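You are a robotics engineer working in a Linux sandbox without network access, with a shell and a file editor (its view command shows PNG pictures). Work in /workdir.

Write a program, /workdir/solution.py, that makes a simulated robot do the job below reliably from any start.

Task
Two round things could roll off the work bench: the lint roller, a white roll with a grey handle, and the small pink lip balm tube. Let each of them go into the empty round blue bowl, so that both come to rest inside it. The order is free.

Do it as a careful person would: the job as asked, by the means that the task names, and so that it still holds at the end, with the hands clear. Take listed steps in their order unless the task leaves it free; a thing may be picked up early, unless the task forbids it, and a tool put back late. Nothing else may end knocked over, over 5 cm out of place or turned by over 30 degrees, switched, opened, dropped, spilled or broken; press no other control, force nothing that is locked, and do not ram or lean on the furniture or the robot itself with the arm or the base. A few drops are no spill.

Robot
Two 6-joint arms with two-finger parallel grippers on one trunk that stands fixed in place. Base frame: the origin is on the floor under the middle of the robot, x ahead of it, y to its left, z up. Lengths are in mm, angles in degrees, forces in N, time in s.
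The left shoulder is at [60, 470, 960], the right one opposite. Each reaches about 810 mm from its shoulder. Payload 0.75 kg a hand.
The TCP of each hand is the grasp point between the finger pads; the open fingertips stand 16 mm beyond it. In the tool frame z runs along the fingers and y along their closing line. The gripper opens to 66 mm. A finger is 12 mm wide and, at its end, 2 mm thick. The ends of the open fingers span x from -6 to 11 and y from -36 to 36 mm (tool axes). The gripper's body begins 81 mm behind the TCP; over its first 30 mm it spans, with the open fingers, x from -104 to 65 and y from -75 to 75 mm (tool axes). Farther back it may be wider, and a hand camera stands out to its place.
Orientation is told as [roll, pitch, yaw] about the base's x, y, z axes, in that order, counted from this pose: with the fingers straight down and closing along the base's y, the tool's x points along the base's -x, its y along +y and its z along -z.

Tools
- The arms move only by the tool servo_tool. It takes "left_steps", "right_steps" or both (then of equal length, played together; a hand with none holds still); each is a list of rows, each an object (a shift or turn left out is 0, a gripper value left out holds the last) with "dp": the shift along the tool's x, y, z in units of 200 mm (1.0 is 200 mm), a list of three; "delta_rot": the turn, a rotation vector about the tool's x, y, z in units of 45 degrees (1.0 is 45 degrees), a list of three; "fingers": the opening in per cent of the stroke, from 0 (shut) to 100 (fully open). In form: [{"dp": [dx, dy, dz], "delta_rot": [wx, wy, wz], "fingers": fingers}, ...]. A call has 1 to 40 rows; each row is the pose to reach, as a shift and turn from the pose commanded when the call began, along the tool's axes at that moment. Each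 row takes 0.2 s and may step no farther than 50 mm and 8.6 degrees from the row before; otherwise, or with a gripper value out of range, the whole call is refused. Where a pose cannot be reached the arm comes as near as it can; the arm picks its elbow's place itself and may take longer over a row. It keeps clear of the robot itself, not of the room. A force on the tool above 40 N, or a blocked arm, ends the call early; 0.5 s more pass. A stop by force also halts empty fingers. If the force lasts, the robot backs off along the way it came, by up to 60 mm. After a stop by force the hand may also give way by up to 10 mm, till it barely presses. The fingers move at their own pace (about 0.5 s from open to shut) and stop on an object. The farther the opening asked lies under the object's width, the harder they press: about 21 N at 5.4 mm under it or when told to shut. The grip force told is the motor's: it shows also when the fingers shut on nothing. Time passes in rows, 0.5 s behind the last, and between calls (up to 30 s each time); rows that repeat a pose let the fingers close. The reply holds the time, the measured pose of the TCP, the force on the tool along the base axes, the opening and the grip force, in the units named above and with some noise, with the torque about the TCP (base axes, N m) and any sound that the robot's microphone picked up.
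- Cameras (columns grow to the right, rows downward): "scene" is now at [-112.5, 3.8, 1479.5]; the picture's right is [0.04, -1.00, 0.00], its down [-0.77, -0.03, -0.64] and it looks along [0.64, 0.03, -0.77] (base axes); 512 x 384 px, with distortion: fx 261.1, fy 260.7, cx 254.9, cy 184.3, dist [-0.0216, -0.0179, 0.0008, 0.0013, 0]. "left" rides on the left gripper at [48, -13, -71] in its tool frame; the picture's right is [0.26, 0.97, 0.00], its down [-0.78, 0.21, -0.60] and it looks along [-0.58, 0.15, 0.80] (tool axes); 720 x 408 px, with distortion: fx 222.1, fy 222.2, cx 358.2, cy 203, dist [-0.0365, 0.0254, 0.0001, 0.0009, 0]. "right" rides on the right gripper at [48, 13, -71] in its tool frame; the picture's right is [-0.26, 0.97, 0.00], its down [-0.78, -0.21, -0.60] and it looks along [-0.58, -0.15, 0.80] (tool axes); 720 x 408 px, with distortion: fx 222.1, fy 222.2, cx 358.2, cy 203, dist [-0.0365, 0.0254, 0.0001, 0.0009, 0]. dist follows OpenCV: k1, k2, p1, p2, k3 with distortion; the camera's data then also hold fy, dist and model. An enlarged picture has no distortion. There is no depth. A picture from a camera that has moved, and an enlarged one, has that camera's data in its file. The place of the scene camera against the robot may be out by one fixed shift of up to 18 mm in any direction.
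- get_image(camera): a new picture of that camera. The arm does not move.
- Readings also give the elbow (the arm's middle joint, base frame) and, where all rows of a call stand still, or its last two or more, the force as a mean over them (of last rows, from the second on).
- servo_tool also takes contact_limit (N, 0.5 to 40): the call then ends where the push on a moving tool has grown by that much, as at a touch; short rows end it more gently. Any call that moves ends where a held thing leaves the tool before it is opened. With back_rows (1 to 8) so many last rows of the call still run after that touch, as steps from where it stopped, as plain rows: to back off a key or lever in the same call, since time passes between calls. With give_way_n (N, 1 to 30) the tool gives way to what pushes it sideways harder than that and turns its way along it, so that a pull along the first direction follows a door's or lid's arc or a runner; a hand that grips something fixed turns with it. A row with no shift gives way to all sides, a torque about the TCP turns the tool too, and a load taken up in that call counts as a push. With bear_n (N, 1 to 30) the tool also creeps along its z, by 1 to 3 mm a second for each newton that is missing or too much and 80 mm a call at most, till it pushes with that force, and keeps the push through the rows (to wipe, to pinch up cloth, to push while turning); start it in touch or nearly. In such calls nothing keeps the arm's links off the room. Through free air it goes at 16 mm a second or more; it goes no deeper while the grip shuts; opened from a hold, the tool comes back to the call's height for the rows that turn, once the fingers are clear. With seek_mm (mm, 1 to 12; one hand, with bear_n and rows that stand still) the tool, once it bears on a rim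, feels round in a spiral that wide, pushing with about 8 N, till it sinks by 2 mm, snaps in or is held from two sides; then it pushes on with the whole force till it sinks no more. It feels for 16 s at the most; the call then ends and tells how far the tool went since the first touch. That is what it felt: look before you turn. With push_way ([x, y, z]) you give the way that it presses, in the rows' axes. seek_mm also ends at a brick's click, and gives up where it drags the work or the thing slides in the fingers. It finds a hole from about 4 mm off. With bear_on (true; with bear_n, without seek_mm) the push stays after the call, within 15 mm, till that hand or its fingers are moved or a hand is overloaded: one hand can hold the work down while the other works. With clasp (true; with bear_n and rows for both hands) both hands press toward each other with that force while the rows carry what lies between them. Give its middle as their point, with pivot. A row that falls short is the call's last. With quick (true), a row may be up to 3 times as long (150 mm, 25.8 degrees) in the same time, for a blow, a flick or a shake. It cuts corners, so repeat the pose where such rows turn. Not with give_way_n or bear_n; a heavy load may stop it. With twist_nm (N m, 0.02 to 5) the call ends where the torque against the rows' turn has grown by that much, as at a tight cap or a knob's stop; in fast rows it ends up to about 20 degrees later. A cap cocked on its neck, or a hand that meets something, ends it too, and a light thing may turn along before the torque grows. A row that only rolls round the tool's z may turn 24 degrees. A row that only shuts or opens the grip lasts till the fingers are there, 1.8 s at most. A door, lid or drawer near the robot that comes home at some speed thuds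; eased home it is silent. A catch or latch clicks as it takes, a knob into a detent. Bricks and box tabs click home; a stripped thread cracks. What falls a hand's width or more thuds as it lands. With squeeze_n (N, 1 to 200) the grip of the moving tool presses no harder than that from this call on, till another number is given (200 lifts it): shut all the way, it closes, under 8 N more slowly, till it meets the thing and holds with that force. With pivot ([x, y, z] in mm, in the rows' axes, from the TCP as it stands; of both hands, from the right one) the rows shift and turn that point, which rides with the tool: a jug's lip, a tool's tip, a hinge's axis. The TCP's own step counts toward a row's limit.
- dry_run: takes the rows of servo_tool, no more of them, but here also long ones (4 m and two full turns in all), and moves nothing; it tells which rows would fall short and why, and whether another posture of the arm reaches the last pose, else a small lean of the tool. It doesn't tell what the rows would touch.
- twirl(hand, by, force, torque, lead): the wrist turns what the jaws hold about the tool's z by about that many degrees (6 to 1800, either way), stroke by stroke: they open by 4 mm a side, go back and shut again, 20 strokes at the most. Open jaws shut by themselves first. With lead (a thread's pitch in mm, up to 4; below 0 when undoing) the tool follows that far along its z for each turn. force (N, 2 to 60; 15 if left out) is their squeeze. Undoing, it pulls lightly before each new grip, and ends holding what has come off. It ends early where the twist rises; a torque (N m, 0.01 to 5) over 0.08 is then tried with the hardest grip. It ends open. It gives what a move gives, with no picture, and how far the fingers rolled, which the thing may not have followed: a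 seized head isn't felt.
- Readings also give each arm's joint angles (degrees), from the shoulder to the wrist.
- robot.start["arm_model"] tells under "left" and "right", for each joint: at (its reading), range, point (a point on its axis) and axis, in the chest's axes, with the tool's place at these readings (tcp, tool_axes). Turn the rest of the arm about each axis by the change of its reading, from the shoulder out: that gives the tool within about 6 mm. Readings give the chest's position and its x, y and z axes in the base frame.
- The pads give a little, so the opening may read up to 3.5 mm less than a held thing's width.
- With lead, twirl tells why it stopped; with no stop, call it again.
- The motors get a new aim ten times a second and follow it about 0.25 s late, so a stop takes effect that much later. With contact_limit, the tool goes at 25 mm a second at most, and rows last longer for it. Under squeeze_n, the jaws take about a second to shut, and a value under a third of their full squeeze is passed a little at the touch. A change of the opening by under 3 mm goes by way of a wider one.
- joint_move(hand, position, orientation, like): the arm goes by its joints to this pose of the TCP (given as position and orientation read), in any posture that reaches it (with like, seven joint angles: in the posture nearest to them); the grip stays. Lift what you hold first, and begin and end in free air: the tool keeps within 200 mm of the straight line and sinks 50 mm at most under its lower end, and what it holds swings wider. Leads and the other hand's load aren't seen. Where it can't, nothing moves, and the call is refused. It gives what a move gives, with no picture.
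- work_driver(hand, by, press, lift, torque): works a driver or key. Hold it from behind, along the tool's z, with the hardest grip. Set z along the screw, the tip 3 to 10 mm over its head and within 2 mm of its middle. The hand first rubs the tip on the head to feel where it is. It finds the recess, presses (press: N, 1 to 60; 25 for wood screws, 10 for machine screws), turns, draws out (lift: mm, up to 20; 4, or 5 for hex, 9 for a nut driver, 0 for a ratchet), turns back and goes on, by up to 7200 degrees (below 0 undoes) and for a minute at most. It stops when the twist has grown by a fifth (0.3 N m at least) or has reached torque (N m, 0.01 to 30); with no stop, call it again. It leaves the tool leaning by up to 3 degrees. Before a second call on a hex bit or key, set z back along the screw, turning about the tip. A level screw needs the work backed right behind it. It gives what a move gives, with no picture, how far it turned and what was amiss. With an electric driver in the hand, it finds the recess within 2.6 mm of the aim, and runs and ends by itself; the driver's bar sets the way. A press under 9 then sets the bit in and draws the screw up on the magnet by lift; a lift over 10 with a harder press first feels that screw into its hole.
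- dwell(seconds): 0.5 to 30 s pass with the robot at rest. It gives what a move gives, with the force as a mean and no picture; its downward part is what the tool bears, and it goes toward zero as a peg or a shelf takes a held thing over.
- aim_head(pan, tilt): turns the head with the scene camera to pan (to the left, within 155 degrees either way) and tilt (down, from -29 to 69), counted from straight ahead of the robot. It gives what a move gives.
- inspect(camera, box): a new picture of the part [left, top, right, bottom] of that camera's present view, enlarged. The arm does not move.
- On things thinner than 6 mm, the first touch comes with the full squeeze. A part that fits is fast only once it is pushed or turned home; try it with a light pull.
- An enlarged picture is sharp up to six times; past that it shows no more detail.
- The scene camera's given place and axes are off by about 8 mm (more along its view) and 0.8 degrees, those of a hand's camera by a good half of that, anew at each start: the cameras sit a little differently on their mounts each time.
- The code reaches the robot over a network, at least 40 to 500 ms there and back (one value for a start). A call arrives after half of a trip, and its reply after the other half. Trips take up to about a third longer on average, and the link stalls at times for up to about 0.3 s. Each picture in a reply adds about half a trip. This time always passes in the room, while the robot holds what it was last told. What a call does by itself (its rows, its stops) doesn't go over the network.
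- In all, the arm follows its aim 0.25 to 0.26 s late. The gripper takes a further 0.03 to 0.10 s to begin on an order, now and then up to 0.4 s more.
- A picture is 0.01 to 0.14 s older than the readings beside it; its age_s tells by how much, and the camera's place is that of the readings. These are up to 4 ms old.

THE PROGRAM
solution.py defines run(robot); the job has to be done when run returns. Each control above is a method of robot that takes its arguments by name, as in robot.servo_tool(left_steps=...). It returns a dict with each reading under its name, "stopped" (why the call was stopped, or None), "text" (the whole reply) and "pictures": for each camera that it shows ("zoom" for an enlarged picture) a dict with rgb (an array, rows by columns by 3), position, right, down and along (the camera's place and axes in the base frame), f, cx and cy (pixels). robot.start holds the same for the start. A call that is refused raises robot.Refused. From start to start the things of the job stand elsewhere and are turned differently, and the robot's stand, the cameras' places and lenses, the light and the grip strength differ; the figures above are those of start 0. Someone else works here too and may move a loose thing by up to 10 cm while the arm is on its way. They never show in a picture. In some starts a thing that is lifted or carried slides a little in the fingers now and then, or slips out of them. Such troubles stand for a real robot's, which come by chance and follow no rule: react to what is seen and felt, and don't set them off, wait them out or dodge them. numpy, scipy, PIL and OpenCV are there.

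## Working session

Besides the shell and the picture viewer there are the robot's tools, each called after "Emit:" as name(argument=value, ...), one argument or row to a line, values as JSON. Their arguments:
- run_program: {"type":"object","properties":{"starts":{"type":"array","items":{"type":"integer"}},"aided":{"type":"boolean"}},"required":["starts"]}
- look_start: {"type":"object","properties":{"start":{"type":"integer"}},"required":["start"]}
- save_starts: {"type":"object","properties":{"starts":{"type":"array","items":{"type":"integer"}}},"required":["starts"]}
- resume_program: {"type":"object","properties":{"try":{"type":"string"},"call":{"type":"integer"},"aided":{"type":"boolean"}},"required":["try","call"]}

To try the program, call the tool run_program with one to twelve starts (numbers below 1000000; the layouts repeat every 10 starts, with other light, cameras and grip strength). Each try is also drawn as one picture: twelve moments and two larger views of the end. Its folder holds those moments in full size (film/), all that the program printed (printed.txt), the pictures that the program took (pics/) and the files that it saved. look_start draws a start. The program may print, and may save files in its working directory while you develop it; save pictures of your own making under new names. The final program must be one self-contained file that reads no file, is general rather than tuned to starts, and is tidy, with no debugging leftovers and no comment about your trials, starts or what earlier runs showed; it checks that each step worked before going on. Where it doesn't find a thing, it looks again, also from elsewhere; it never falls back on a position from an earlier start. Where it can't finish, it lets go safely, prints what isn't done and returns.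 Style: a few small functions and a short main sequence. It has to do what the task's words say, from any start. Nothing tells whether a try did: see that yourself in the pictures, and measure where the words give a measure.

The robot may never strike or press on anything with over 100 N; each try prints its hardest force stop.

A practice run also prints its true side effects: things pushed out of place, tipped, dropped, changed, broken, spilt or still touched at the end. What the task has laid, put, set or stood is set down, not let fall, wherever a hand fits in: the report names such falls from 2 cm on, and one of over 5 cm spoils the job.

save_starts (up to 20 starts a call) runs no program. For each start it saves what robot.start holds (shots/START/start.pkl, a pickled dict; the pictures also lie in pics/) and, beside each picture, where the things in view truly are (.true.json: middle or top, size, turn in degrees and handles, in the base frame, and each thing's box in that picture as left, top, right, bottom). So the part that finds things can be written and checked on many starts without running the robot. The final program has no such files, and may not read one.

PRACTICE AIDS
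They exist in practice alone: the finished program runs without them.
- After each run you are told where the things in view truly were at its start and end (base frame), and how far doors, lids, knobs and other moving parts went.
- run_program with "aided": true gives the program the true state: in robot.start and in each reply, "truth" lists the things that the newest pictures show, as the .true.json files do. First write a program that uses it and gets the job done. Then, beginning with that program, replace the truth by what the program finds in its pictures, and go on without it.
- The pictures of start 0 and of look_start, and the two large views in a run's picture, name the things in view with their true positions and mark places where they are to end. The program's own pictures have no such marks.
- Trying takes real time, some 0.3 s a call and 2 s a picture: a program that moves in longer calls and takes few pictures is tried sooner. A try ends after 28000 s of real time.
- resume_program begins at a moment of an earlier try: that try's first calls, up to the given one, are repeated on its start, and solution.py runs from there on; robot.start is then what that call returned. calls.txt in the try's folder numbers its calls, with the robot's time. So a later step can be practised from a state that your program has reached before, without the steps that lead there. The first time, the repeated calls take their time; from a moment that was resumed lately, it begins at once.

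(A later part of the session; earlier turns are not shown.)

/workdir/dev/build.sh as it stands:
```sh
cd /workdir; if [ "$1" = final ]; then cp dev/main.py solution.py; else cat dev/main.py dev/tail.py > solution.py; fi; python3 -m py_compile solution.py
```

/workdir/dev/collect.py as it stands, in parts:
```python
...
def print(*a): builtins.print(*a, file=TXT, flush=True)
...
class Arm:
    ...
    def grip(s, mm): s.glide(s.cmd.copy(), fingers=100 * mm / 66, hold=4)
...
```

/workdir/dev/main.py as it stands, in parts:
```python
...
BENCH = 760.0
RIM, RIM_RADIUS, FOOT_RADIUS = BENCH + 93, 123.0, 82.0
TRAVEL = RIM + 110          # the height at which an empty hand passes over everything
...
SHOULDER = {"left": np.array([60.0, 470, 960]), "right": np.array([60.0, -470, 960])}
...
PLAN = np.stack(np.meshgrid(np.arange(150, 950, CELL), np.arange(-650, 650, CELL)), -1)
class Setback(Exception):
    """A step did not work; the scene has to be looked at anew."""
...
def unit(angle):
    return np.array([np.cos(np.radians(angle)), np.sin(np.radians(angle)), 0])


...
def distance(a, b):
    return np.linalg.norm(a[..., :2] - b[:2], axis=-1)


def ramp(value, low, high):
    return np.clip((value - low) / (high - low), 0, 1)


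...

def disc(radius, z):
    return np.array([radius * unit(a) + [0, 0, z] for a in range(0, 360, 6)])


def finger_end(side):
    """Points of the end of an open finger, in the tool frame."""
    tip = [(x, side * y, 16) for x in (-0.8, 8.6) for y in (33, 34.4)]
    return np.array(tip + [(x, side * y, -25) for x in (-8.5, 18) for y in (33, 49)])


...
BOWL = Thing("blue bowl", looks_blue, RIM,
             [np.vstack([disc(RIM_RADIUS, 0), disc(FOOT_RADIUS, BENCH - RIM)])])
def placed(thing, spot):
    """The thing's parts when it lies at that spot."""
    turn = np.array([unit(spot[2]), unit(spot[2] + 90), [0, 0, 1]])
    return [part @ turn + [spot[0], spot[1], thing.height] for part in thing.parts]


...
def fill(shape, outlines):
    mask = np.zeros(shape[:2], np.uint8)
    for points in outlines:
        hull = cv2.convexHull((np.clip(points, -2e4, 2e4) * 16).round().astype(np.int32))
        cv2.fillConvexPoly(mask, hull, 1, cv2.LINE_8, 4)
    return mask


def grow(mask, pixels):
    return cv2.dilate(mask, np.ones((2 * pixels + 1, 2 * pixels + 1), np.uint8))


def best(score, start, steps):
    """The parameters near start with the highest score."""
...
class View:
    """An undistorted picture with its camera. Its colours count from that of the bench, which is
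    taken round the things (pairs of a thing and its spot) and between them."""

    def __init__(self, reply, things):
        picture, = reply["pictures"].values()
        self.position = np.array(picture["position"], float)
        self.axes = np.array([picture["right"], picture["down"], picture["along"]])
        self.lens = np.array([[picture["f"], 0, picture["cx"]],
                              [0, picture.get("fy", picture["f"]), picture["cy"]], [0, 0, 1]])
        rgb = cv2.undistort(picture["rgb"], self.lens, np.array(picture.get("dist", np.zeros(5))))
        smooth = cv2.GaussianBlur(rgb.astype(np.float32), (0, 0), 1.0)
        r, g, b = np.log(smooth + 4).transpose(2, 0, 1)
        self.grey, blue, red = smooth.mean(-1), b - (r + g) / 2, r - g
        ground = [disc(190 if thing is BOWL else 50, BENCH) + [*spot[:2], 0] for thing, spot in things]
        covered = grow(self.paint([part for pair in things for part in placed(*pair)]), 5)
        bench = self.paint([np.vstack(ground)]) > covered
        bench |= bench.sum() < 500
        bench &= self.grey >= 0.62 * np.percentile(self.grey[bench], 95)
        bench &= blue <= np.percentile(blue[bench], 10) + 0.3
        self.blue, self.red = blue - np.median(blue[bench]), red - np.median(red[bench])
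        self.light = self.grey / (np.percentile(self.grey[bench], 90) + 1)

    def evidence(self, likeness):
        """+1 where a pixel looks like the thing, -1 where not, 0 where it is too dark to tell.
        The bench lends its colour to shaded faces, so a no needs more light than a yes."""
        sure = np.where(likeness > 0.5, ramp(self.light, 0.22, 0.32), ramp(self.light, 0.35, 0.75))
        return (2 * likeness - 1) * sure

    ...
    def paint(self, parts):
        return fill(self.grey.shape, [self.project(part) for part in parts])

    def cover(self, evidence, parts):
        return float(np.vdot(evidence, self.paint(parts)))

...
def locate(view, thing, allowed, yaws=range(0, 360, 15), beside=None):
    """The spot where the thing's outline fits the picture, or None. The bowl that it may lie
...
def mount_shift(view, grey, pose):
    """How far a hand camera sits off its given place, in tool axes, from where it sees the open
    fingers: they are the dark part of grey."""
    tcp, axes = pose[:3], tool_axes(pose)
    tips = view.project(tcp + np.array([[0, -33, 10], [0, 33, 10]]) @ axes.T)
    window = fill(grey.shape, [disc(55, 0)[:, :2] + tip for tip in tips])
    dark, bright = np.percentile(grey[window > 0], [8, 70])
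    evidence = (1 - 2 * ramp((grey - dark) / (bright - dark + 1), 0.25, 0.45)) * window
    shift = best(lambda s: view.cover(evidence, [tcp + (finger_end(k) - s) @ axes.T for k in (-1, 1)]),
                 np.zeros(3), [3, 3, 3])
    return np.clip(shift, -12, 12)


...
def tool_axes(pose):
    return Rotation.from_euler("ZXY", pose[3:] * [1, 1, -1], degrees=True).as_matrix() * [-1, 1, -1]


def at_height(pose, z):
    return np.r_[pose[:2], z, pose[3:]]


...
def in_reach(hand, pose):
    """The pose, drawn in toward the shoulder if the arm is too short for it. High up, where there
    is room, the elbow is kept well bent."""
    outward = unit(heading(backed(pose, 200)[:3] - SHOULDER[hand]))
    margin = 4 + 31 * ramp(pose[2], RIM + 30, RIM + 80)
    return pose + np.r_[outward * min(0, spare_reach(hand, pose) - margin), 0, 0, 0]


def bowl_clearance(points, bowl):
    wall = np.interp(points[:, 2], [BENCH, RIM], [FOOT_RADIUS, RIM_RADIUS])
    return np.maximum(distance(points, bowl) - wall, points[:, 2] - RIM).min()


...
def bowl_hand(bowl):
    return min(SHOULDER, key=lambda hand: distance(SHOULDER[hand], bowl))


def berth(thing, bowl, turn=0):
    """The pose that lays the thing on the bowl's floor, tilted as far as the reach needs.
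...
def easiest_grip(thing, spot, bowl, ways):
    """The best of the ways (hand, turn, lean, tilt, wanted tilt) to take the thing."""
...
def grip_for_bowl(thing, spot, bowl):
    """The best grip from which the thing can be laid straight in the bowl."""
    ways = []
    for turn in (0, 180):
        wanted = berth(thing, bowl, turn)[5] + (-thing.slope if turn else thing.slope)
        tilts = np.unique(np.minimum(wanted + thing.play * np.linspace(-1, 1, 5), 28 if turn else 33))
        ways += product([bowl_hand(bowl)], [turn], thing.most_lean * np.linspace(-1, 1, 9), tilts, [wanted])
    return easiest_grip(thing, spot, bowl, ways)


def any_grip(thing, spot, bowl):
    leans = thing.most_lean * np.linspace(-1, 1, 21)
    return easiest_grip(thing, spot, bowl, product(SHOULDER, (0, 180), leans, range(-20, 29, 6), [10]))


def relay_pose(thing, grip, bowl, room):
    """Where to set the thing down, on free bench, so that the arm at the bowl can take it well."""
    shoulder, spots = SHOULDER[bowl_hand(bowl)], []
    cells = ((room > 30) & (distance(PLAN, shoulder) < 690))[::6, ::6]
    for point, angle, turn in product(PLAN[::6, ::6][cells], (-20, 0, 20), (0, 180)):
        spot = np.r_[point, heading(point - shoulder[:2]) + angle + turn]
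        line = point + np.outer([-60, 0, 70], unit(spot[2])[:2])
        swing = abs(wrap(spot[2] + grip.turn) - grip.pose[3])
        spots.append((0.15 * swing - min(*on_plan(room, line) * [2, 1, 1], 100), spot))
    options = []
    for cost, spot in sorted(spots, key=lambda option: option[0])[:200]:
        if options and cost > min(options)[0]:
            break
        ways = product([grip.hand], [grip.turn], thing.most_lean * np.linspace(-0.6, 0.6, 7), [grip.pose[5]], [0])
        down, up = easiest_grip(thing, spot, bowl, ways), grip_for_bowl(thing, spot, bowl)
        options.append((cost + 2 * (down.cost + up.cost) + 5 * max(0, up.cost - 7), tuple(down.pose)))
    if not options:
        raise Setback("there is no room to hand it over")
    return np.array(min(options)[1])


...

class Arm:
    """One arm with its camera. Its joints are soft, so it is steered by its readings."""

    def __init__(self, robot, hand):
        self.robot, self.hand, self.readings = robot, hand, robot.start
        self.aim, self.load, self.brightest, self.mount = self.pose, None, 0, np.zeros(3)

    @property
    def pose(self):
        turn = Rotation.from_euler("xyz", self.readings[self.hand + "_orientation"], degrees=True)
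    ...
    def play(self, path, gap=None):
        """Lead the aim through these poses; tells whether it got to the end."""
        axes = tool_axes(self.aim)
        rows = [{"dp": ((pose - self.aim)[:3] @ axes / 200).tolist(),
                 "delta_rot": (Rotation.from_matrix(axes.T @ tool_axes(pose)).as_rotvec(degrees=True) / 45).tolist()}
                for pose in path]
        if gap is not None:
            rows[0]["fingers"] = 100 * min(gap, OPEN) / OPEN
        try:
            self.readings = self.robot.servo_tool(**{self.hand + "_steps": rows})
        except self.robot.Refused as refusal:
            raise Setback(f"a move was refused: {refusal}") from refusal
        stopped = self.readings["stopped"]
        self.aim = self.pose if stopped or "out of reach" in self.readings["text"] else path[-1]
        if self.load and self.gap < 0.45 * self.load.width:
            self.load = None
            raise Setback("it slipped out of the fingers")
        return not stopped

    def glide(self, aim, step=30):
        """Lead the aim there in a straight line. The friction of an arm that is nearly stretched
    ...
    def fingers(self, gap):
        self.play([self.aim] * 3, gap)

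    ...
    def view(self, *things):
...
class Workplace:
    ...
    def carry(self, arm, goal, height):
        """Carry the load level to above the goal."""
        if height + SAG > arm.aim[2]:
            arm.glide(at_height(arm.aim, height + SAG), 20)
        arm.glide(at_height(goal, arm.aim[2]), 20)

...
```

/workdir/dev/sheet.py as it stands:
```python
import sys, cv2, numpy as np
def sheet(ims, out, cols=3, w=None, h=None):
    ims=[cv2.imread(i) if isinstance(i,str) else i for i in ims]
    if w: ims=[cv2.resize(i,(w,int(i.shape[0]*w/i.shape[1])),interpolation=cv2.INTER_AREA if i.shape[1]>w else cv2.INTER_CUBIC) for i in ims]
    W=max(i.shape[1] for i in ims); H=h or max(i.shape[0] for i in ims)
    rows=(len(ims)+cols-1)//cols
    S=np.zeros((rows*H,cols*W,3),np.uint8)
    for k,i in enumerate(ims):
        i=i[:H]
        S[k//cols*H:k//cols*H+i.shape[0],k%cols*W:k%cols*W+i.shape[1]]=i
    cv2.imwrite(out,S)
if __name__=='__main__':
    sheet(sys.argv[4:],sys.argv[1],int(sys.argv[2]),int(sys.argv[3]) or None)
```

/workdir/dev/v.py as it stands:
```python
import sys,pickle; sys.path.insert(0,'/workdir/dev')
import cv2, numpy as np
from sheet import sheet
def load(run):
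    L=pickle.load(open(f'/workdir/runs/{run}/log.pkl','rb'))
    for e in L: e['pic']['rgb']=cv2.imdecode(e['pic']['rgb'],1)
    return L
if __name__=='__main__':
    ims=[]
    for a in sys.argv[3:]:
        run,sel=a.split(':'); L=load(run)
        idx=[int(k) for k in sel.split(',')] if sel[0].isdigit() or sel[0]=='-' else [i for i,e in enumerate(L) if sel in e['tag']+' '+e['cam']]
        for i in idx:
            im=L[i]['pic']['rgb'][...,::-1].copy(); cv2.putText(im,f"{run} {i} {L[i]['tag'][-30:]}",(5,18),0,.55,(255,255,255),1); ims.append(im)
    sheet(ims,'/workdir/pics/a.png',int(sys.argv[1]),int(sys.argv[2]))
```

Emit:
run_program(
  starts=[1,2,8],
  aided=true,
)

```text
start 1: the program crashed; ended at 47 s after 24 calls; force stops 0; side effects: none; picture: runs/014_start1/film.png
truly, at the start (base frame, mm): lint roller middle [542.0, -255.0, 786.0], turned -44.0 degrees; blue wash bowl middle [528.0, 49.0, 806.0], turned 147.0 degrees; pink lip balm tube middle [344.0, -19.0, 770.0], turned -135.0 degrees
truly, at the end (base frame, mm): lint roller middle [542.0, -255.0, 786.0], turned -44.0 degrees; blue wash bowl middle [528.0, 49.0, 806.0], turned 147.0 degrees; pink lip balm tube middle [344.0, -19.0, 770.0], turned -135.0 degrees
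truly, parts that move: lavender mist bottle button slides from 0 (shut) to 4 (open) mm: -0 at the start, -0 to -0 on the way, -0 at the end; amber spray bottle trigger on the bench turns from 0 (shut) to 20 (open) degrees: -0 at the start, -0 to -0 on the way, -0 at the end; small clear mist bottle button on the bench slides from 0 (shut) to 4 (open) mm: -0 at the start, -0 to -0 on the way, -0 at the end; left bench drawer slides from 0 (shut) to 310 (open) mm: 0 at the start, 0 to 0 on the way, 0 at the end
Traceback (most recent call last):
  File "solution.py", line 737, in run
    try: _run(_Proxy(robot))
         ~~~~^^^^^^^^^^^^^^^
  File "solution.py", line 674, in run
    done = {thing.name: put_away(place, thing) for thing in (TUBE, ROLLER)}
                        ~~~~~~~~^^^^^^^^^^^^^^
  File "solution.py", line 666, in put_away
    place.advance(thing, place.find(thing))
                         ~~~~~~~~~~^^^^^^^
  File "solution.py", line 577, in find
    for view in self.searching_views():
                ~~~~~~~~~~~~~~~~~~~~^^
  File "solution.py", line 750, in _only_lookouts
    raise SystemError("done")
SystemError: done

start 2: the program crashed; ended at 47 s after 24 calls; force stops 0; side effects: none; picture: runs/014_start2/film.png
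truly, at the start (base frame, mm): lint roller middle [629.0, -192.0, 786.0], turned -48.0 degrees; blue wash bowl middle [601.0, 78.0, 806.0], turned -135.0 degrees; pink lip balm tube middle [380.0, 16.0, 770.0], turned -135.0 degrees
truly, at the end (base frame, mm): lint roller middle [629.0, -192.0, 786.0], turned -48.0 degrees; blue wash bowl middle [601.0, 78.0, 806.0], turned -135.0 degrees; pink lip balm tube middle [380.0, 16.0, 770.0], turned -135.0 degrees
truly, parts that move: lavender mist bottle button slides from 0 (shut) to 4 (open) mm: -0 at the start, -0 to -0 on the way, -0 at the end; small clear mist bottle button on the bench slides from 0 (shut) to 4 (open) mm: -0 at the start, -0 to -0 on the way, -0 at the end; amber spray bottle trigger on the bench turns from 0 (shut) to 20 (open) degrees: -0 at the start, -0 to -0 on the way, -0 at the end; left bench drawer slides from 0 (shut) to 310 (open) mm: 0 at the start, 0 to 0 on the way, 0 at the end
Traceback (most recent call last):
  File "solution.py", line 737, in run
    try: _run(_Proxy(robot))
         ~~~~^^^^^^^^^^^^^^^
  File "solution.py", line 674, in run
    done = {thing.name: put_away(place, thing) for thing in (TUBE, ROLLER)}
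                        ~~~~~~~~^^^^^^^^^^^^^^
  File "solution.py", line 666, in put_away
    place.advance(thing, place.find(thing))
                         ~~~~~~~~~~^^^^^^^
  File "solution.py", line 577, in find
    for view in self.searching_views():
                ~~~~~~~~~~~~~~~~~~~~^^
  File "solution.py", line 750, in _only_lookouts
    raise SystemError("done")
SystemError: done

start 8: the program crashed; ended at 43 s after 24 calls; force stops 0; side effects: none; picture: runs/014_start8/film.png
truly, at the start (base frame, mm): lint roller middle [446.0, 54.0, 786.0], turned -45.0 degrees; blue wash bowl middle [615.0, 206.0, 806.0], turned -53.0 degrees; pink lip balm tube middle [344.0, 51.0, 770.0], turned -135.0 degrees
truly, at the end (base frame, mm): lint roller middle [446.0, 54.0, 786.0], turned -45.0 degrees; blue wash bowl middle [615.0, 206.0, 806.0], turned -53.0 degrees; pink lip balm tube middle [344.0, 51.0, 770.0], turned -135.0 degrees
truly, parts that move: lavender mist bottle button slides from 0 (shut) to 4 (open) mm: -0 at the start, -0 to -0 on the way, -0 at the end; small clear mist bottle button on the bench slides from 0 (shut) to 4 (open) mm: -0 at the start, -0 to -0 on the way, -0 at the end; amber spray bottle trigger on the bench turns from 0 (shut) to 20 (open) degrees: -0 at the start, -0 to -0 on the way, -0 at the end; left bench drawer slides from 0 (shut) to 310 (open) mm: 0 at the start, 0 to 0 on the way, 0 at the end
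Traceback (most recent call last):
  File "solution.py", line 737, in run
    try: _run(_Proxy(robot))
         ~~~~^^^^^^^^^^^^^^^
  File "solution.py", line 674, in run
    done = {thing.name: put_away(place, thing) for thing in (TUBE, ROLLER)}
                        ~~~~~~~~^^^^^^^^^^^^^^
  File "solution.py", line 666, in put_away
    place.advance(thing, place.find(thing))
                         ~~~~~~~~~~^^^^^^^
  File "solution.py", line 577, in find
    for view in self.searching_views():
                ~~~~~~~~~~~~~~~~~~~~^^
  File "solution.py", line 750, in _only_lookouts
    raise SystemError("done")
SystemError: done
```

```bash
cd /workdir && sh dev/build.sh; for s in 1 2 8; do echo == $s; grep "^HEAD\|^LOOKOUT\|OOR" runs/014_start$s/trace.txt | cut -c1-150; done; python3 dev/v.py 4 480 "014_start2:_only"
```

```text
== 1
HEAD 0 [523.3  51.1   1.2] [342.2 -27.  135. ] [ 552.  -272.8  315.6]
HEAD 0 [522.7  52.5 -52.3] [339.3 -23.7 137.3] [ 554.5 -274.3  315.9]
HEAD 30 [520.   48.2  -1.7] [338.3 -27.8 136. ] [ 549.  -275.1  315.2]
HEAD -30 [526.   54.1   2.3] [343.6 -23.4 137.8] [ 559.4 -273.2  315.9]
LOOKOUT left [351.4 -23.3 133.2] None
LOOKOUT left [352.9  -3.6 131.8] None
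LOOKOUT right None [ 553.2 -259.8  316.1]
LOOKOUT right [347.4 -27.1 135.8] [ 556.  -263.8  316.4]
== 2
HEAD 0 [599.4  84.   -2.1] [378.8  17.7 135.5] [ 630.1 -200.8  311.3]
HEAD 0 [600.   83.8  32.2] [379.5  18.7 136.1] [ 628.5 -198.8  311.5]
HEAD 30 [595.   74.3  11. ] [374.3  11.1 136.2] [ 624.1 -207.3  311.4]
HEAD -30 [609.7  94.2 -53.4] [386.   26.8 136.4] [ 643.4 -195.   311.8]
LOOKOUT left [381.7  24.4 131.4] None
LOOKOUT left [380.8  25.  136.7] None
LOOKOUT right [364.9  35.8 138.1] [ 637.4 -166.6  315.4]
LOOKOUT right [364.2  12.1 139.3] [ 639.8 -186.9  316.8]
== 8
HEAD 0 [614.9 209.9  -3.1] [350.6  49.9 136. ] [458.9  49.2 315.9]
HEAD 0 [617.1 211.   -3. ] [350.7  51.3 136.8] [460.8  49.6 317. ]
HEAD 30 [629.5 216.8  -4.6] [358.3  54.  136. ] [468.7  52.4 315.5]
HEAD -30 [602.3 206.8  -3.8] [341.6  50.2 135.6] [449.5  48.7 315.7]
LOOKOUT left [363.3  65.7 134.7] [467.8  62.8 314.1]
LOOKOUT left [364.3  81.8 135.9] None
LOOKOUT right [338.9  51.  130.6] None
LOOKOUT right None None
```

View /workdir/pics/a.png

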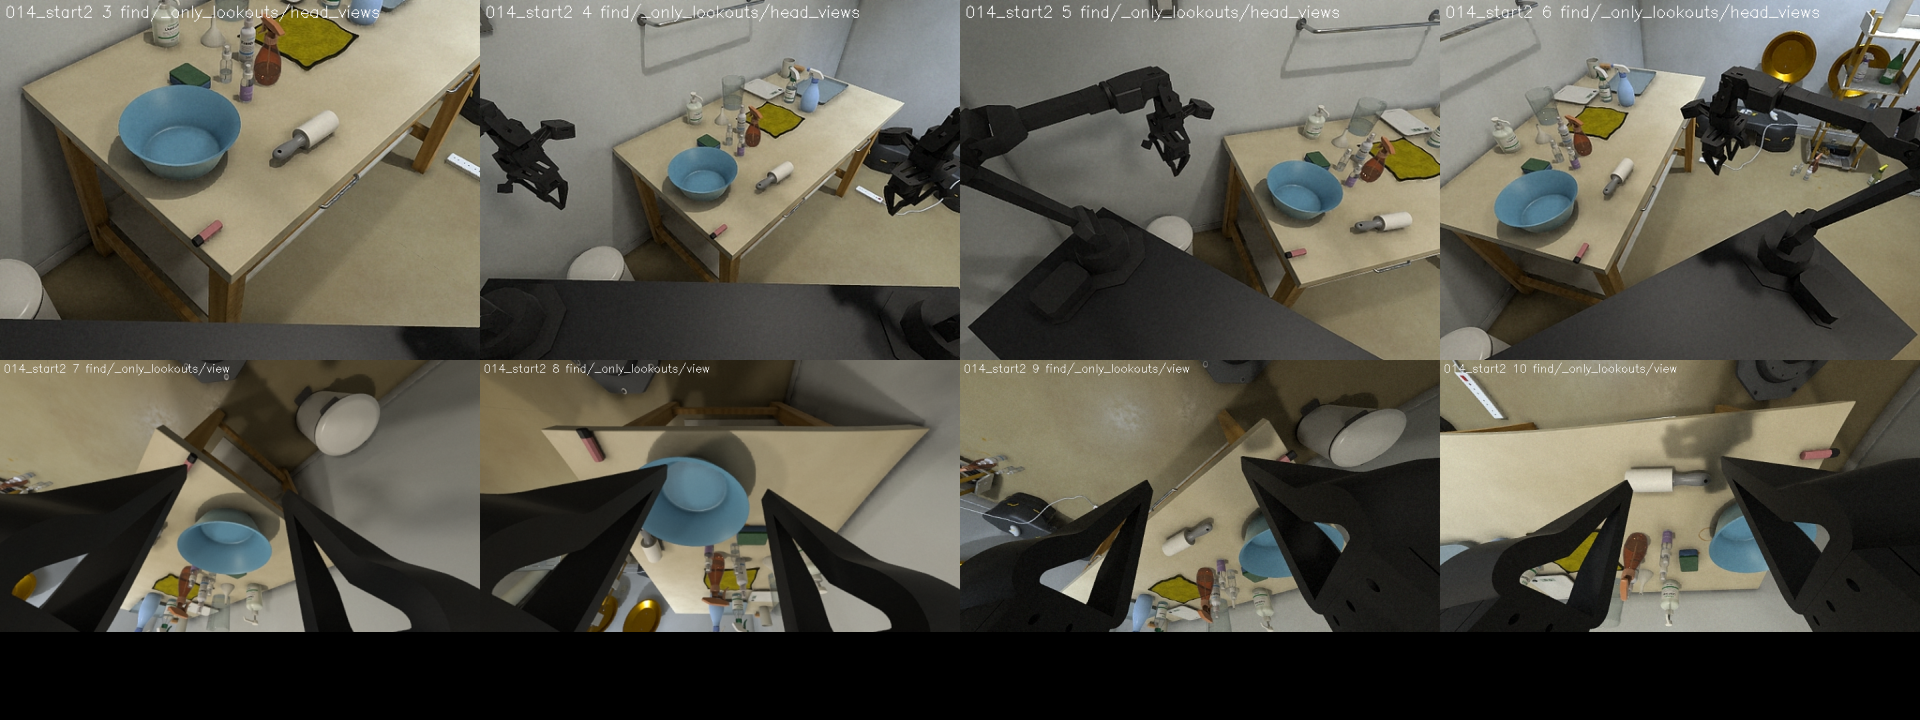

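```bash
cd /workdir && awk 'length>100{print FNR": "$0}' dev/main.py; python3 -m pyflakes dev/main.py 2>&1 | head
```

```text
86:     return view.evidence(ramp(view.blue, 0.04, 0.12) * ramp(view.blue, 0.44, 0.33) * ramp(view.red, 0.12, 0.06))
152:         ground = [disc(190 if thing is BOWL else 50, BENCH) + [*spot[:2], 0] for thing, spot in things]
235:     shift = best(lambda s: view.cover(evidence, [tcp + (finger_end(k) - s) @ axes.T for k in (-1, 1)]),
244:         return [(part + [0, 0, x[2]] - pose[:3]) @ slant + pose[:3] for part in placed(BOWL, (*x[:2], 0))]
255:     inside = view.paint([disc(radius, z) + [*bowl[:2], 0] for radius, z in ((100, RIM), (70, BENCH))])
266:     top = fill(plain.shape, [np.argwhere((patches == patch) | (distance(PLAN, bowl) < FOOT_RADIUS))[:, ::-1]])
356:         tilts = np.unique(np.minimum(wanted + thing.play * np.linspace(-1, 1, 5), 28 if turn else 33))
357:         ways += product([bowl_hand(bowl)], [turn], thing.most_lean * np.linspace(-1, 1, 9), tilts, [wanted])
363:     return easiest_grip(thing, spot, bowl, product(SHOULDER, (0, 180), leans, range(-20, 29, 6), [10]))
379:         ways = product([grip.hand], [grip.turn], thing.most_lean * np.linspace(-0.6, 0.6, 7), [grip.pose[5]], [0])
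381:         options.append((cost + 2 * (down.cost + up.cost) + 5 * max(0, up.cost - 7), tuple(down.pose)))
399:         return np.r_[self.readings[self.hand + "_position"], turn.as_euler("ZXY", degrees=True) * [1, 1, -1]]
409:                  "delta_rot": (Rotation.from_matrix(axes.T @ tool_axes(pose)).as_rotvec(degrees=True) / 45).tolist()}
429:             count = int(slowness * (np.linalg.norm(change[:3]) / step + abs(change[3:]).sum() / 7.5)) + 1
430:             path = [in_reach(self.hand, self.aim + change * k / count) for k in [*range(count + 1), count]]
563:         return locate(view, thing, self.reachable & (distance(PLAN, self.bowl) > 90), beside=self.bowl)
593:             seen = locate(view, thing, distance(PLAN, spot) < leeway, spot[2] + np.array([0, -12, 12]), self.bowl)
596:             if length < 50:     # so close, the camera looks along the thing and judges only sideways
617:         free = all(bowl_clearance(pose[:3] + body @ tool_axes(pose).T, self.bowl) > 8 for pose in way)
681:         print(f"The {name} lies in the bowl." if inside else f"Not done: the {name} is not in the bowl.")
python3.13: No module named pyflakes
```

```bash
cd /workdir && python3 - <<'E'
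s=open('dev/main.py').read()
def rep(a,b):
    global s
    assert s.count(a)==1,(s.count(a),a)
    s=s.replace(a,b)
rep('''    return view.evidence(ramp(view.blue, 0.04, 0.12) * ramp(view.blue, 0.44, 0.33) * ramp(view.red, 0.12, 0.06))
''','''    bluer_than_bench = ramp(view.blue, 0.04, 0.12)
    return view.evidence(bluer_than_bench * ramp(view.blue, 0.44, 0.33) * ramp(view.red, 0.12, 0.06))
''')
rep('''        self.grey, blue, red = smooth.mean(-1), b - (r + g) / 2, r - g
        ground = [disc(190 if thing is BOWL else 50, BENCH) + [*spot[:2], 0] for thing, spot in things]
        covered = grow(self.paint([part for pair in things for part in placed(*pair)]), 5)
        bench = self.paint([np.vstack(ground)]) > covered
        bench |= bench.sum() < 500
        bench &= self.grey >= 0.62 * np.percentile(self.grey[bench], 95)
        bench &= blue <= np.percentile(blue[bench], 10) + 0.3
        self.blue, self.red = blue - np.median(blue[bench]), red - np.median(red[bench])
        self.light = self.grey / (np.percentile(self.grey[bench], 90) + 1)
''','''        self.grey, blue, red = smooth.mean(-1), b - (r + g) / 2, r - g
        bench = self.bare_bench(things, blue)
        self.blue, self.red = blue - np.median(blue[bench]), red - np.median(red[bench])
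        self.light = self.grey / (np.percentile(self.grey[bench], 90) + 1)

    def bare_bench(self, things, blue):
        """The well-lit bench round the things (pairs of a thing and its spot) and between them."""
        ground = [disc(190 if thing is BOWL else 50, BENCH, spot) for thing, spot in things]
        covered = grow(self.paint([part for pair in things for part in placed(*pair)]), 5)
        bench = self.paint([np.vstack(ground)]) > covered
        bench |= bench.sum() < 500
        bench &= self.grey >= 0.62 * np.percentile(self.grey[bench], 95)
        return bench & (blue <= np.percentile(blue[bench], 10) + 0.3)
''')
rep('''    """An undistorted picture with its camera. Its colours count from that of the bench, which is
    taken round the things (pairs of a thing and its spot) and between them."""
''','''    """An undistorted picture with its camera, and its colours relative to that of the bench."""
''')
rep('''def disc(radius, z):
    return np.array([radius * unit(a) + [0, 0, z] for a in range(0, 360, 6)])
''','''def disc(radius, z, middle=(0, 0)):
    return np.array([radius * unit(a) + [*middle[:2], z] for a in range(0, 360, 6)])
''')
rep("[disc(55, 0)[:, :2] + tip for tip in tips]","[disc(55, 0, tip)[:, :2] for tip in tips]")
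rep('''    shift = best(lambda s: view.cover(evidence, [tcp + (finger_end(k) - s) @ axes.T for k in (-1, 1)]),
''','''    ends = [finger_end(-1), finger_end(1)]
    shift = best(lambda s: view.cover(evidence, [tcp + (end - s) @ axes.T for end in ends]),
''')
rep('''        return [(part + [0, 0, x[2]] - pose[:3]) @ slant + pose[:3] for part in placed(BOWL, (*x[:2], 0))]
''','''        shell, = placed(BOWL, (*x[:2], 0))
        return [(shell + [0, 0, x[2]] - pose[:3]) @ slant + pose[:3]]
''')
rep('''    inside = view.paint([disc(radius, z) + [*bowl[:2], 0] for radius, z in ((100, RIM), (70, BENCH))])
    return np.sum((thing.colour(view) > 0.5) * inside) > 0.3 * view.paint(placed(thing, bowl)).sum()
''','''    inside = view.paint([disc(100, RIM, bowl), disc(70, BENCH, bowl)])
    return np.sum((thing.colour(view) > 0.5) * inside) > 0.3 * view.paint(placed(thing, bowl)).sum()
''')
rep('''    top = fill(plain.shape, [np.argwhere((patches == patch) | (distance(PLAN, bowl) < FOOT_RADIUS))[:, ::-1]])
''','''    known = (patches == patch) | (distance(PLAN, bowl) < FOOT_RADIUS)
    top = fill(plain.shape, [np.argwhere(known)[:, ::-1]])
''')
rep('''    ways = []
    for turn in (0, 180):
        wanted = berth(thing, bowl, turn)[5] + (-thing.slope if turn else thing.slope)
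        tilts = np.unique(np.minimum(wanted + thing.play * np.linspace(-1, 1, 5), 28 if turn else 33))
        ways += product([bowl_hand(bowl)], [turn], thing.most_lean * np.linspace(-1, 1, 9), tilts, [wanted])
''','''    ways, leans = [], thing.most_lean * np.linspace(-1, 1, 9)
    for turn, slope, most_tilt in ((0, thing.slope, 33), (180, -thing.slope, 28)):
        wanted = berth(thing, bowl, turn)[5] + slope
        tilts = np.unique(np.minimum(wanted + thing.play * np.linspace(-1, 1, 5), most_tilt))
        ways += product([bowl_hand(bowl)], [turn], leans, tilts, [wanted])
''')
rep('''    leans = thing.most_lean * np.linspace(-1, 1, 21)
    return easiest_grip(thing, spot, bowl, product(SHOULDER, (0, 180), leans, range(-20, 29, 6), [10]))
''','''    leans, tilts = thing.most_lean * np.linspace(-1, 1, 21), range(-20, 29, 6)
    return easiest_grip(thing, spot, bowl, product(SHOULDER, (0, 180), leans, tilts, [10]))
''')
rep('''    options = []
    for cost''','''    options, leans = [], thing.most_lean * np.linspace(-0.6, 0.6, 7)
    for cost''')
rep("product([grip.hand], [grip.turn], thing.most_lean * np.linspace(-0.6, 0.6, 7), [grip.pose[5]], [0])","product([grip.hand], [grip.turn], leans, [grip.pose[5]], [0])")
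rep('''        options.append((cost + 2 * (down.cost + up.cost) + 5 * max(0, up.cost - 7), tuple(down.pose)))
''','''        cost += 2 * (down.cost + up.cost) + 5 * max(0, up.cost - 7)
        options.append((cost, tuple(down.pose)))
''')
rep('''        return np.r_[self.readings[self.hand + "_position"], turn.as_euler("ZXY", degrees=True) * [1, 1, -1]]
''','''        angles = turn.as_euler("ZXY", degrees=True) * [1, 1, -1]
        return np.r_[self.readings[self.hand + "_position"], angles]
''')
rep('''        axes = tool_axes(self.aim)
        rows = [{"dp": ((pose - self.aim)[:3] @ axes / 200).tolist(),
                 "delta_rot": (Rotation.from_matrix(axes.T @ tool_axes(pose)).as_rotvec(degrees=True) / 45).tolist()}
                for pose in path]
''','''        rows = [servo_row(self.aim, pose) for pose in path]
''')
rep('''class Arm:
''','''def servo_row(start, pose):
    axes = tool_axes(start)
    turn = Rotation.from_matrix(axes.T @ tool_axes(pose)).as_rotvec(degrees=True)
    return {"dp": ((pose - start)[:3] @ axes / 200).tolist(), "delta_rot": (turn / 45).tolist()}


class Arm:
''')
rep('''            count = int(slowness * (np.linalg.norm(change[:3]) / step + abs(change[3:]).sum() / 7.5)) + 1
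            path = [in_reach(self.hand, self.aim + change * k / count) for k in [*range(count + 1), count]]
''','''            length = np.linalg.norm(change[:3]) / step + abs(change[3:]).sum() / 7.5
            shares = [*np.linspace(0, 1, int(slowness * length) + 2), 1]
            path = [in_reach(self.hand, self.aim + share * change) for share in shares]
''')
rep('''        return locate(view, thing, self.reachable & (distance(PLAN, self.bowl) > 90), beside=self.bowl)
''','''        outside = distance(PLAN, self.bowl) > 90
        return locate(view, thing, self.reachable & outside, beside=self.bowl)
''')
rep('''            seen = locate(view, thing, distance(PLAN, spot) < leeway, spot[2] + np.array([0, -12, 12]), self.bowl)
''','''            yaws = spot[2] + np.array([0, -12, 12])
            seen = locate(view, thing, distance(PLAN, spot) < leeway, yaws, self.bowl)
''')
rep("            if length < 50:     # so close, the camera looks along the thing and judges only sideways\n",
    "            if length < 50:  # so close, the camera looks along the thing and judges only sideways\n")
rep('''        free = all(bowl_clearance(pose[:3] + body @ tool_axes(pose).T, self.bowl) > 8 for pose in way)
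        self.carry(arm, goal, goal[2] + 25 if free else RIM + 65)
''','''        swept = np.vstack([pose[:3] + body @ tool_axes(pose).T for pose in way])
        self.carry(arm, goal, goal[2] + 25 if bowl_clearance(swept, self.bowl) > 8 else RIM + 65)
''')
rep('''        print(f"The {name} lies in the bowl." if inside else f"Not done: the {name} is not in the bowl.")
''','''        print(f"The {name} is in the bowl." if inside else f"Not done: the {name} is not in the bowl.")
''')
open('dev/main.py','w').write(s)
E
sh dev/build.sh; awk 'length>103{print FNR": "$0}' dev/main.py; sed -n '1,36p;395,720p' dev/main.py
```

```text
"""Lay the lip balm tube and the lint roller in the blue bowl.

The head camera finds the things; the camera of the working hand then guides the fingers. A thing
that the arm at the bowl cannot take is first set down for it by the other arm.

Lengths are in mm and angles in degrees, in the base frame. A spot is (x, y, yaw) on the bench.
A pose of a hand is (x, y, z, yaw, lean, tilt): the fingers close across the yaw direction, and
point from straight down to the left of it by lean and along it by tilt.
"""
from collections import namedtuple
from contextlib import suppress
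from itertools import product

import cv2
import numpy as np
from scipy.optimize import minimize
from scipy.spatial.transform import Rotation

BENCH = 760.0
RIM, RIM_RADIUS, FOOT_RADIUS = BENCH + 93, 123.0, 82.0
TRAVEL = RIM + 110          # the height at which an empty hand passes over everything
SAG = 20.0                  # how far a rising hand stays under its aim
OPEN = 66.0
ATTEMPTS = 12
SHOULDER = {"left": np.array([60.0, 470, 960]), "right": np.array([60.0, -470, 960])}
MIRROR = {"left": np.ones(6), "right": np.array([1, -1, 1, -1, -1, 1])}
PARK = np.array([260.0, 380, 1060, -30, 0, 0])
LOOKOUTS = np.array([[300.0, 150, 1000, -20, 0, 0], [540, 240, 1000, -60, 0, 0]])
AHEAD = np.array([600.0, 0, 0])  # the middle of the field of work
HEAD_TILT = 48
HEAD_LOOKS = [(0, [140, 90, 400, 285])] + [(pan, [40, 10, 470, 330]) for pan in (0, 30, -30)]
# Outer points of the fingers, their rail, the camera and the bracket, in the tool frame.
HAND = np.array([*product((-6, 9), (-35, 35), [16]), *product((-28, 28), (-56, 56), [-55]),
                 *product((-20, 20), (-76, -38, 0, 38, 76), [-78]),
                 *product((-104, 65), (-25, 25), [-78])], float)
CELL = 2.5
# ---------------------------------------------------------------- moving

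def servo_row(start, pose):
    axes = tool_axes(start)
    turn = Rotation.from_matrix(axes.T @ tool_axes(pose)).as_rotvec(degrees=True)
    return {"dp": ((pose - start)[:3] @ axes / 200).tolist(), "delta_rot": (turn / 45).tolist()}


class Arm:
    """One arm with its camera. Its joints are soft, so it is steered by its readings."""

    def __init__(self, robot, hand):
        self.robot, self.hand, self.readings = robot, hand, robot.start
        self.aim, self.load, self.brightest, self.mount = self.pose, None, 0, np.zeros(3)

    @property
    def pose(self):
        turn = Rotation.from_euler("xyz", self.readings[self.hand + "_orientation"], degrees=True)
        angles = turn.as_euler("ZXY", degrees=True) * [1, 1, -1]
        return np.r_[self.readings[self.hand + "_position"], angles]

    @property
    def gap(self):
        return self.readings[self.hand + "_finger_gap"]

    def play(self, path, gap=None):
        """Lead the aim through these poses; tells whether it got to the end."""
        rows = [servo_row(self.aim, pose) for pose in path]
        if gap is not None:
            rows[0]["fingers"] = 100 * min(gap, OPEN) / OPEN
        try:
            self.readings = self.robot.servo_tool(**{self.hand + "_steps": rows})
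        except self.robot.Refused as refusal:
            raise Setback(f"a move was refused: {refusal}") from refusal
        stopped = self.readings["stopped"]
        self.aim = self.pose if stopped or "out of reach" in self.readings["text"] else path[-1]
        if self.load and self.gap < 0.45 * self.load.width:
            self.load = None
            raise Setback("it slipped out of the fingers")
        return not stopped

    def glide(self, aim, step=30):
        """Lead the aim there in a straight line. The friction of an arm that is nearly stretched
        can read as a force and stop it; then it goes on more slowly."""
        for slowness in (1, 2, 3):
            change = aim - self.aim
            length = np.linalg.norm(change[:3]) / step + abs(change[3:]).sum() / 7.5
            shares = [*np.linspace(0, 1, int(slowness * length) + 2), 1]
            path = [in_reach(self.hand, self.aim + share * change) for share in shares]
            if all(self.play(path[first:first + 20]) for first in range(0, len(path), 20)):
                return
            if spare_reach(self.hand, self.pose) > 60:
                break
        raise Setback(f"the {self.hand} arm was stopped: {self.readings['stopped']}")

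    def fingers(self, gap):
        self.play([self.aim] * 3, gap)

    def nudge(self, goal, step=20):
        """Add to the aim what the hand lacks to the goal. Friction would swallow a small rise."""
        lead = np.clip(self.aim - self.pose, -20, 20)
        lead[3:] = np.clip(lead[3:], -8, 8)
        self.glide(at_height(goal + lead, min(goal[2] + lead[2], self.aim[2])), step)

    def come_down(self, goal):
        goal = in_reach(self.hand, goal)
        for _ in range(4):
            miss = self.pose - goal
            if np.hypot(*miss[:2]) < 2.5 and miss[2] < 4 and abs(miss[3:]).max() < 2:
                return
            self.nudge(goal)

    def feel_down(self, goal):
        """Sink to the goal in small steps. If the hand stalls on something, take its weight off."""
        start = self.pose
        free_lag = max(start[2] - self.aim[2], 3)
        for _ in range(40):
            height = self.pose[2]
            if height < goal[2] + 1.5:
                return
            step = min(4, height - goal[2])
            self.nudge(goal + (start - goal) * (height - step - goal[2]) / (start[2] - goal[2]))
            lag = self.pose[2] - self.aim[2]
            if height - self.pose[2] > 0.6 * step:
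                free_lag = np.clip(lag, 3, 11)
            if lag > free_lag + 6:
                return self.glide(at_height(self.pose, self.pose[2] + 11))

    def lift(self, length):
        """Draw the hand up, square to a thing that lies between the fingers."""
        up = backed(self.aim * [0, 0, 0, 1, 1, 0], length)[:3]
        self.glide(np.r_[self.aim[:2], self.pose[2] + SAG, self.aim[3:]] + np.r_[up, 0, 0, 0], 15)

    def travel(self, pose):
        """Take the empty hand to above a pose."""
        if self.pose[2] < RIM:
            self.lift(45)
        if self.pose[2] < TRAVEL - 40:
            self.glide(at_height(self.aim, TRAVEL))
        if self.gap < OPEN - 2:
            self.fingers(OPEN)
        self.glide(at_height(pose, max(pose[2], TRAVEL)), 45)

    def park(self):
        if distance(self.pose, PARK * MIRROR[self.hand]) > 30:
            self.travel(PARK * MIRROR[self.hand])

    def close_on(self, thing):
        self.fingers(0)
        if abs(self.gap - thing.width) > 6:
            self.fingers(OPEN)
            raise Setback("the fingers did not close on it")
        self.load = thing

    def let_go(self):
        thing, self.load = self.load, None
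        self.fingers(self.gap + 6)
        self.fingers(1.5 * thing.width)

    def view(self, *things):
        view = View(self.robot.get_image(camera=self.hand), things)
        if self.gap > OPEN - 1:
            self.brightest = np.maximum(self.brightest, view.grey)
            self.mount = mount_shift(view, self.brightest, self.pose)
        view.position += tool_axes(self.pose) @ self.mount
        return view


class Workplace:
    """The robot at its bench, with what it has last seen there."""

    def __init__(self, robot):
        self.robot, self.arms = robot, {hand: Arm(robot, hand) for hand in SHOULDER}
        self.pan, self.head_shift = None, np.zeros(3)
        self.bowl, self.overview, self.taken_at = None, None, None
        self.reachable = np.minimum(*[distance(PLAN, point) for point in SHOULDER.values()]) < 790

    def head_views(self):
        for pan, box in HEAD_LOOKS:
            if pan != self.pan:
                self.robot.aim_head(pan=pan, tilt=HEAD_TILT)
                self.pan = pan
            view = View(self.robot.inspect(camera="scene", box=box), [(BOWL, AHEAD)])
            view.position += self.head_shift
            yield view

    def track_bowl(self):
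        """Find the bowl from the head; gives that view."""
        for view in self.head_views():
            bowl = locate(view, BOWL, self.reachable, [0])
            if bowl is not None:
                self.bowl = bowl * [1, 1, 0]
                return view
        raise Setback("the bowl is not in sight")

    def clear_away(self):
        """Put back what a hand still holds, and park both arms."""
        for arm in self.arms.values():
            if arm.load:
                self.set_down(arm, self.taken_at)
            arm.park()

    def survey(self):
        self.clear_away()
        self.overview = self.track_bowl()

    def bowl_holds(self, thing):
        """Look into the bowl. This also brings the head camera into line with the hand."""
        arm = self.arms[bowl_hand(self.bowl)]
        yaw = heading(self.bowl - SHOULDER[arm.hand])
        arm.travel(np.r_[self.bowl - 125 * unit(yaw), yaw, 0, 12])
        view = arm.view((BOWL, self.bowl))
        self.track_bowl()
        error = fit_bowl(view, arm.pose, self.bowl) - self.bowl
        if np.linalg.norm(self.head_shift + error) > 70:
            raise Setback("the cameras disagree about the bowl")
        self.head_shift, self.bowl = self.head_shift + error, self.bowl + error
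        self.overview.position += error
        return lies_in_bowl(view, thing, self.bowl)

    def on_bench(self, thing, view):
        outside = distance(PLAN, self.bowl) > 90
        return locate(view, thing, self.reachable & outside, beside=self.bowl)

    def searching_views(self):
        yield self.overview
        for arm in self.arms.values():
            arm.park()
        yield from self.head_views()
        for arm in self.arms.values():
            for lookout in LOOKOUTS * MIRROR[arm.hand]:
                arm.travel(lookout)
                yield arm.view((BOWL, self.bowl))
            arm.park()

    def find(self, thing):
        for view in self.searching_views():
            spot = self.on_bench(thing, view)
            if spot is not None:
                return spot
        raise Setback("it is not in sight")

    def pick(self, thing, spot, grip):
        """Home in on the thing with the hand's camera, grip it and lift it off the bench."""
        arm, pose = self.arms[grip.hand], grip.pose
        for other in self.arms.values():
            if other is not arm:
                other.park()
        arm.travel(backed(pose, 130))
        for length, behind, leeway in ((130, 30, 55), (65, 0, 25), (32, 0, 25)):
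            arm.come_down(backed(pose, length) - np.r_[behind * unit(pose[3]), 0, 0, 0])
            view = arm.view((BOWL, self.bowl), (thing, spot))
            yaws = spot[2] + np.array([0, -12, 12])
            seen = locate(view, thing, distance(PLAN, spot) < leeway, yaws, self.bowl)
            if seen is None:
                raise Setback("it is no longer where it was")
            if length < 50:  # so close, the camera looks along the thing and judges only sideways
                seen -= unit(spot[2]) * ((seen - spot) @ unit(spot[2]))
            spot, pose = seen, grip_pose(thing, seen, grip.turn, *pose[4:])
        arm.fingers(thing.width + 24)
        arm.come_down(backed(pose, 26))
        arm.feel_down(pose)
        arm.close_on(thing)
        self.taken_at = at_height(arm.pose, pose[2])
        arm.lift(25)
        return arm

    def carry(self, arm, goal, height):
        """Carry the load level to above the goal."""
        if height + SAG > arm.aim[2]:
            arm.glide(at_height(arm.aim, height + SAG), 20)
        arm.glide(at_height(goal, arm.aim[2]), 20)

    def set_down(self, arm, goal):
        """Lay the load on the bench. It stays low unless the bowl is in the way."""
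        body = np.vstack([HAND, [(x, 0, 25) for x in range(-110, 111, 20)]])
        way = np.linspace(arm.pose, at_height(goal, goal[2] + 20), 12)[1:]
        swept = np.vstack([pose[:3] + body @ tool_axes(pose).T for pose in way])
        self.carry(arm, goal, goal[2] + 25 if bowl_clearance(swept, self.bowl) > 8 else RIM + 65)
        arm.come_down(at_height(goal, goal[2] + 16))
        arm.feel_down(at_height(goal, goal[2] - 8))
        arm.let_go()

    def lay_in_bowl(self, arm, turn):
        """Lower the load into the bowl, which is looked at again at each stage of the way."""
        thing = arm.load
        self.track_bowl()
        for _ in range(4):
            bowl, goal = self.bowl, berth(thing, self.bowl, turn)
            self.carry(arm, goal, thing.height + RIM - BENCH + 40)
            for height in (thing.height + RIM - BENCH + 20, goal[2] + 45):
                arm.come_down(at_height(goal, height))
                self.track_bowl()
                if distance(bowl, self.bowl) > 15:
                    break
            else:
                arm.feel_down(goal)
                return arm.let_go()
        raise Setback("the bowl does not stay in its place")

    def advance(self, thing, spot):
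        """Lay the thing in the bowl or, failing a grip for that, where there will be one."""
        grip = grip_for_bowl(thing, spot, self.bowl)
        if grip.cost < 14:
            return self.lay_in_bowl(self.pick(thing, spot, grip), grip.turn)
        grip = any_grip(thing, spot, self.bowl)
        if grip.cost > 45:
            raise Setback("no hand can get at it")
        goal = relay_pose(thing, grip, self.bowl, bench_room(self.overview, self.bowl, thing, spot))
        arm, bowl = self.pick(thing, spot, grip), self.bowl
        self.track_bowl()
        if distance(bowl, self.bowl) > 15:
            raise Setback("the bowl has moved")
        self.set_down(arm, goal)


# ---------------------------------------------------------------- the job

def put_away(place, thing):
    """Work on a thing till it is seen in the bowl; tells whether it is."""
    for attempt in range(ATTEMPTS + 1):
        try:
            place.survey()
            if place.bowl_holds(thing):
                return True
            if attempt < ATTEMPTS:
                place.advance(thing, place.find(thing))
        except Setback as setback:
            print(f"{thing.name}: {setback}")
    return False


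def run(robot):
    place = Workplace(robot)
    done = {thing.name: put_away(place, thing) for thing in (TUBE, ROLLER)}
    if done[TUBE.name] and place.on_bench(TUBE, place.overview) is not None:
        done[TUBE.name] = put_away(place, TUBE)
    for _ in range(3):
        with suppress(Setback):
            place.clear_away()
    for name, inside in done.items():
        print(f"The {name} is in the bowl." if inside else f"Not done: the {name} is not in the bowl.")
```

```bash
cd /workdir && python3 - <<'E'
s=open('dev/main.py').read()
def rep(a,b):
    global s
    assert s.count(a)==1,(s.count(a),a)
    s=s.replace(a,b)
rep("self.glide(at_height(pose, max(pose[2], TRAVEL)), 45)","self.glide(at_height(pose, max(pose[2], TRAVEL)), 40)")
rep('''        thing, self.load = self.load, None
        self.fingers(self.gap + 6)
        self.fingers(1.5 * thing.width)
''','''        thing, held, self.load = self.load, self.gap, None
        self.fingers(held + 6)
        self.fingers(1.5 * thing.width)
        if self.gap < held + 2:
            self.load = thing
            raise Setback("the fingers did not open")
''')
rep("Carry the load level to above the goal.","Raise the load to that height, then carry it to above the goal.")
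open('dev/main.py','w').write(s)
E
sh dev/build.sh final; grep -n "truth\|open(\|pickle" solution.py; wc -l solution.py; md5sum solution.py
```

```text
699 solution.py
884a0803224fbc7a9ded6563e7286ce4  solution.py
```

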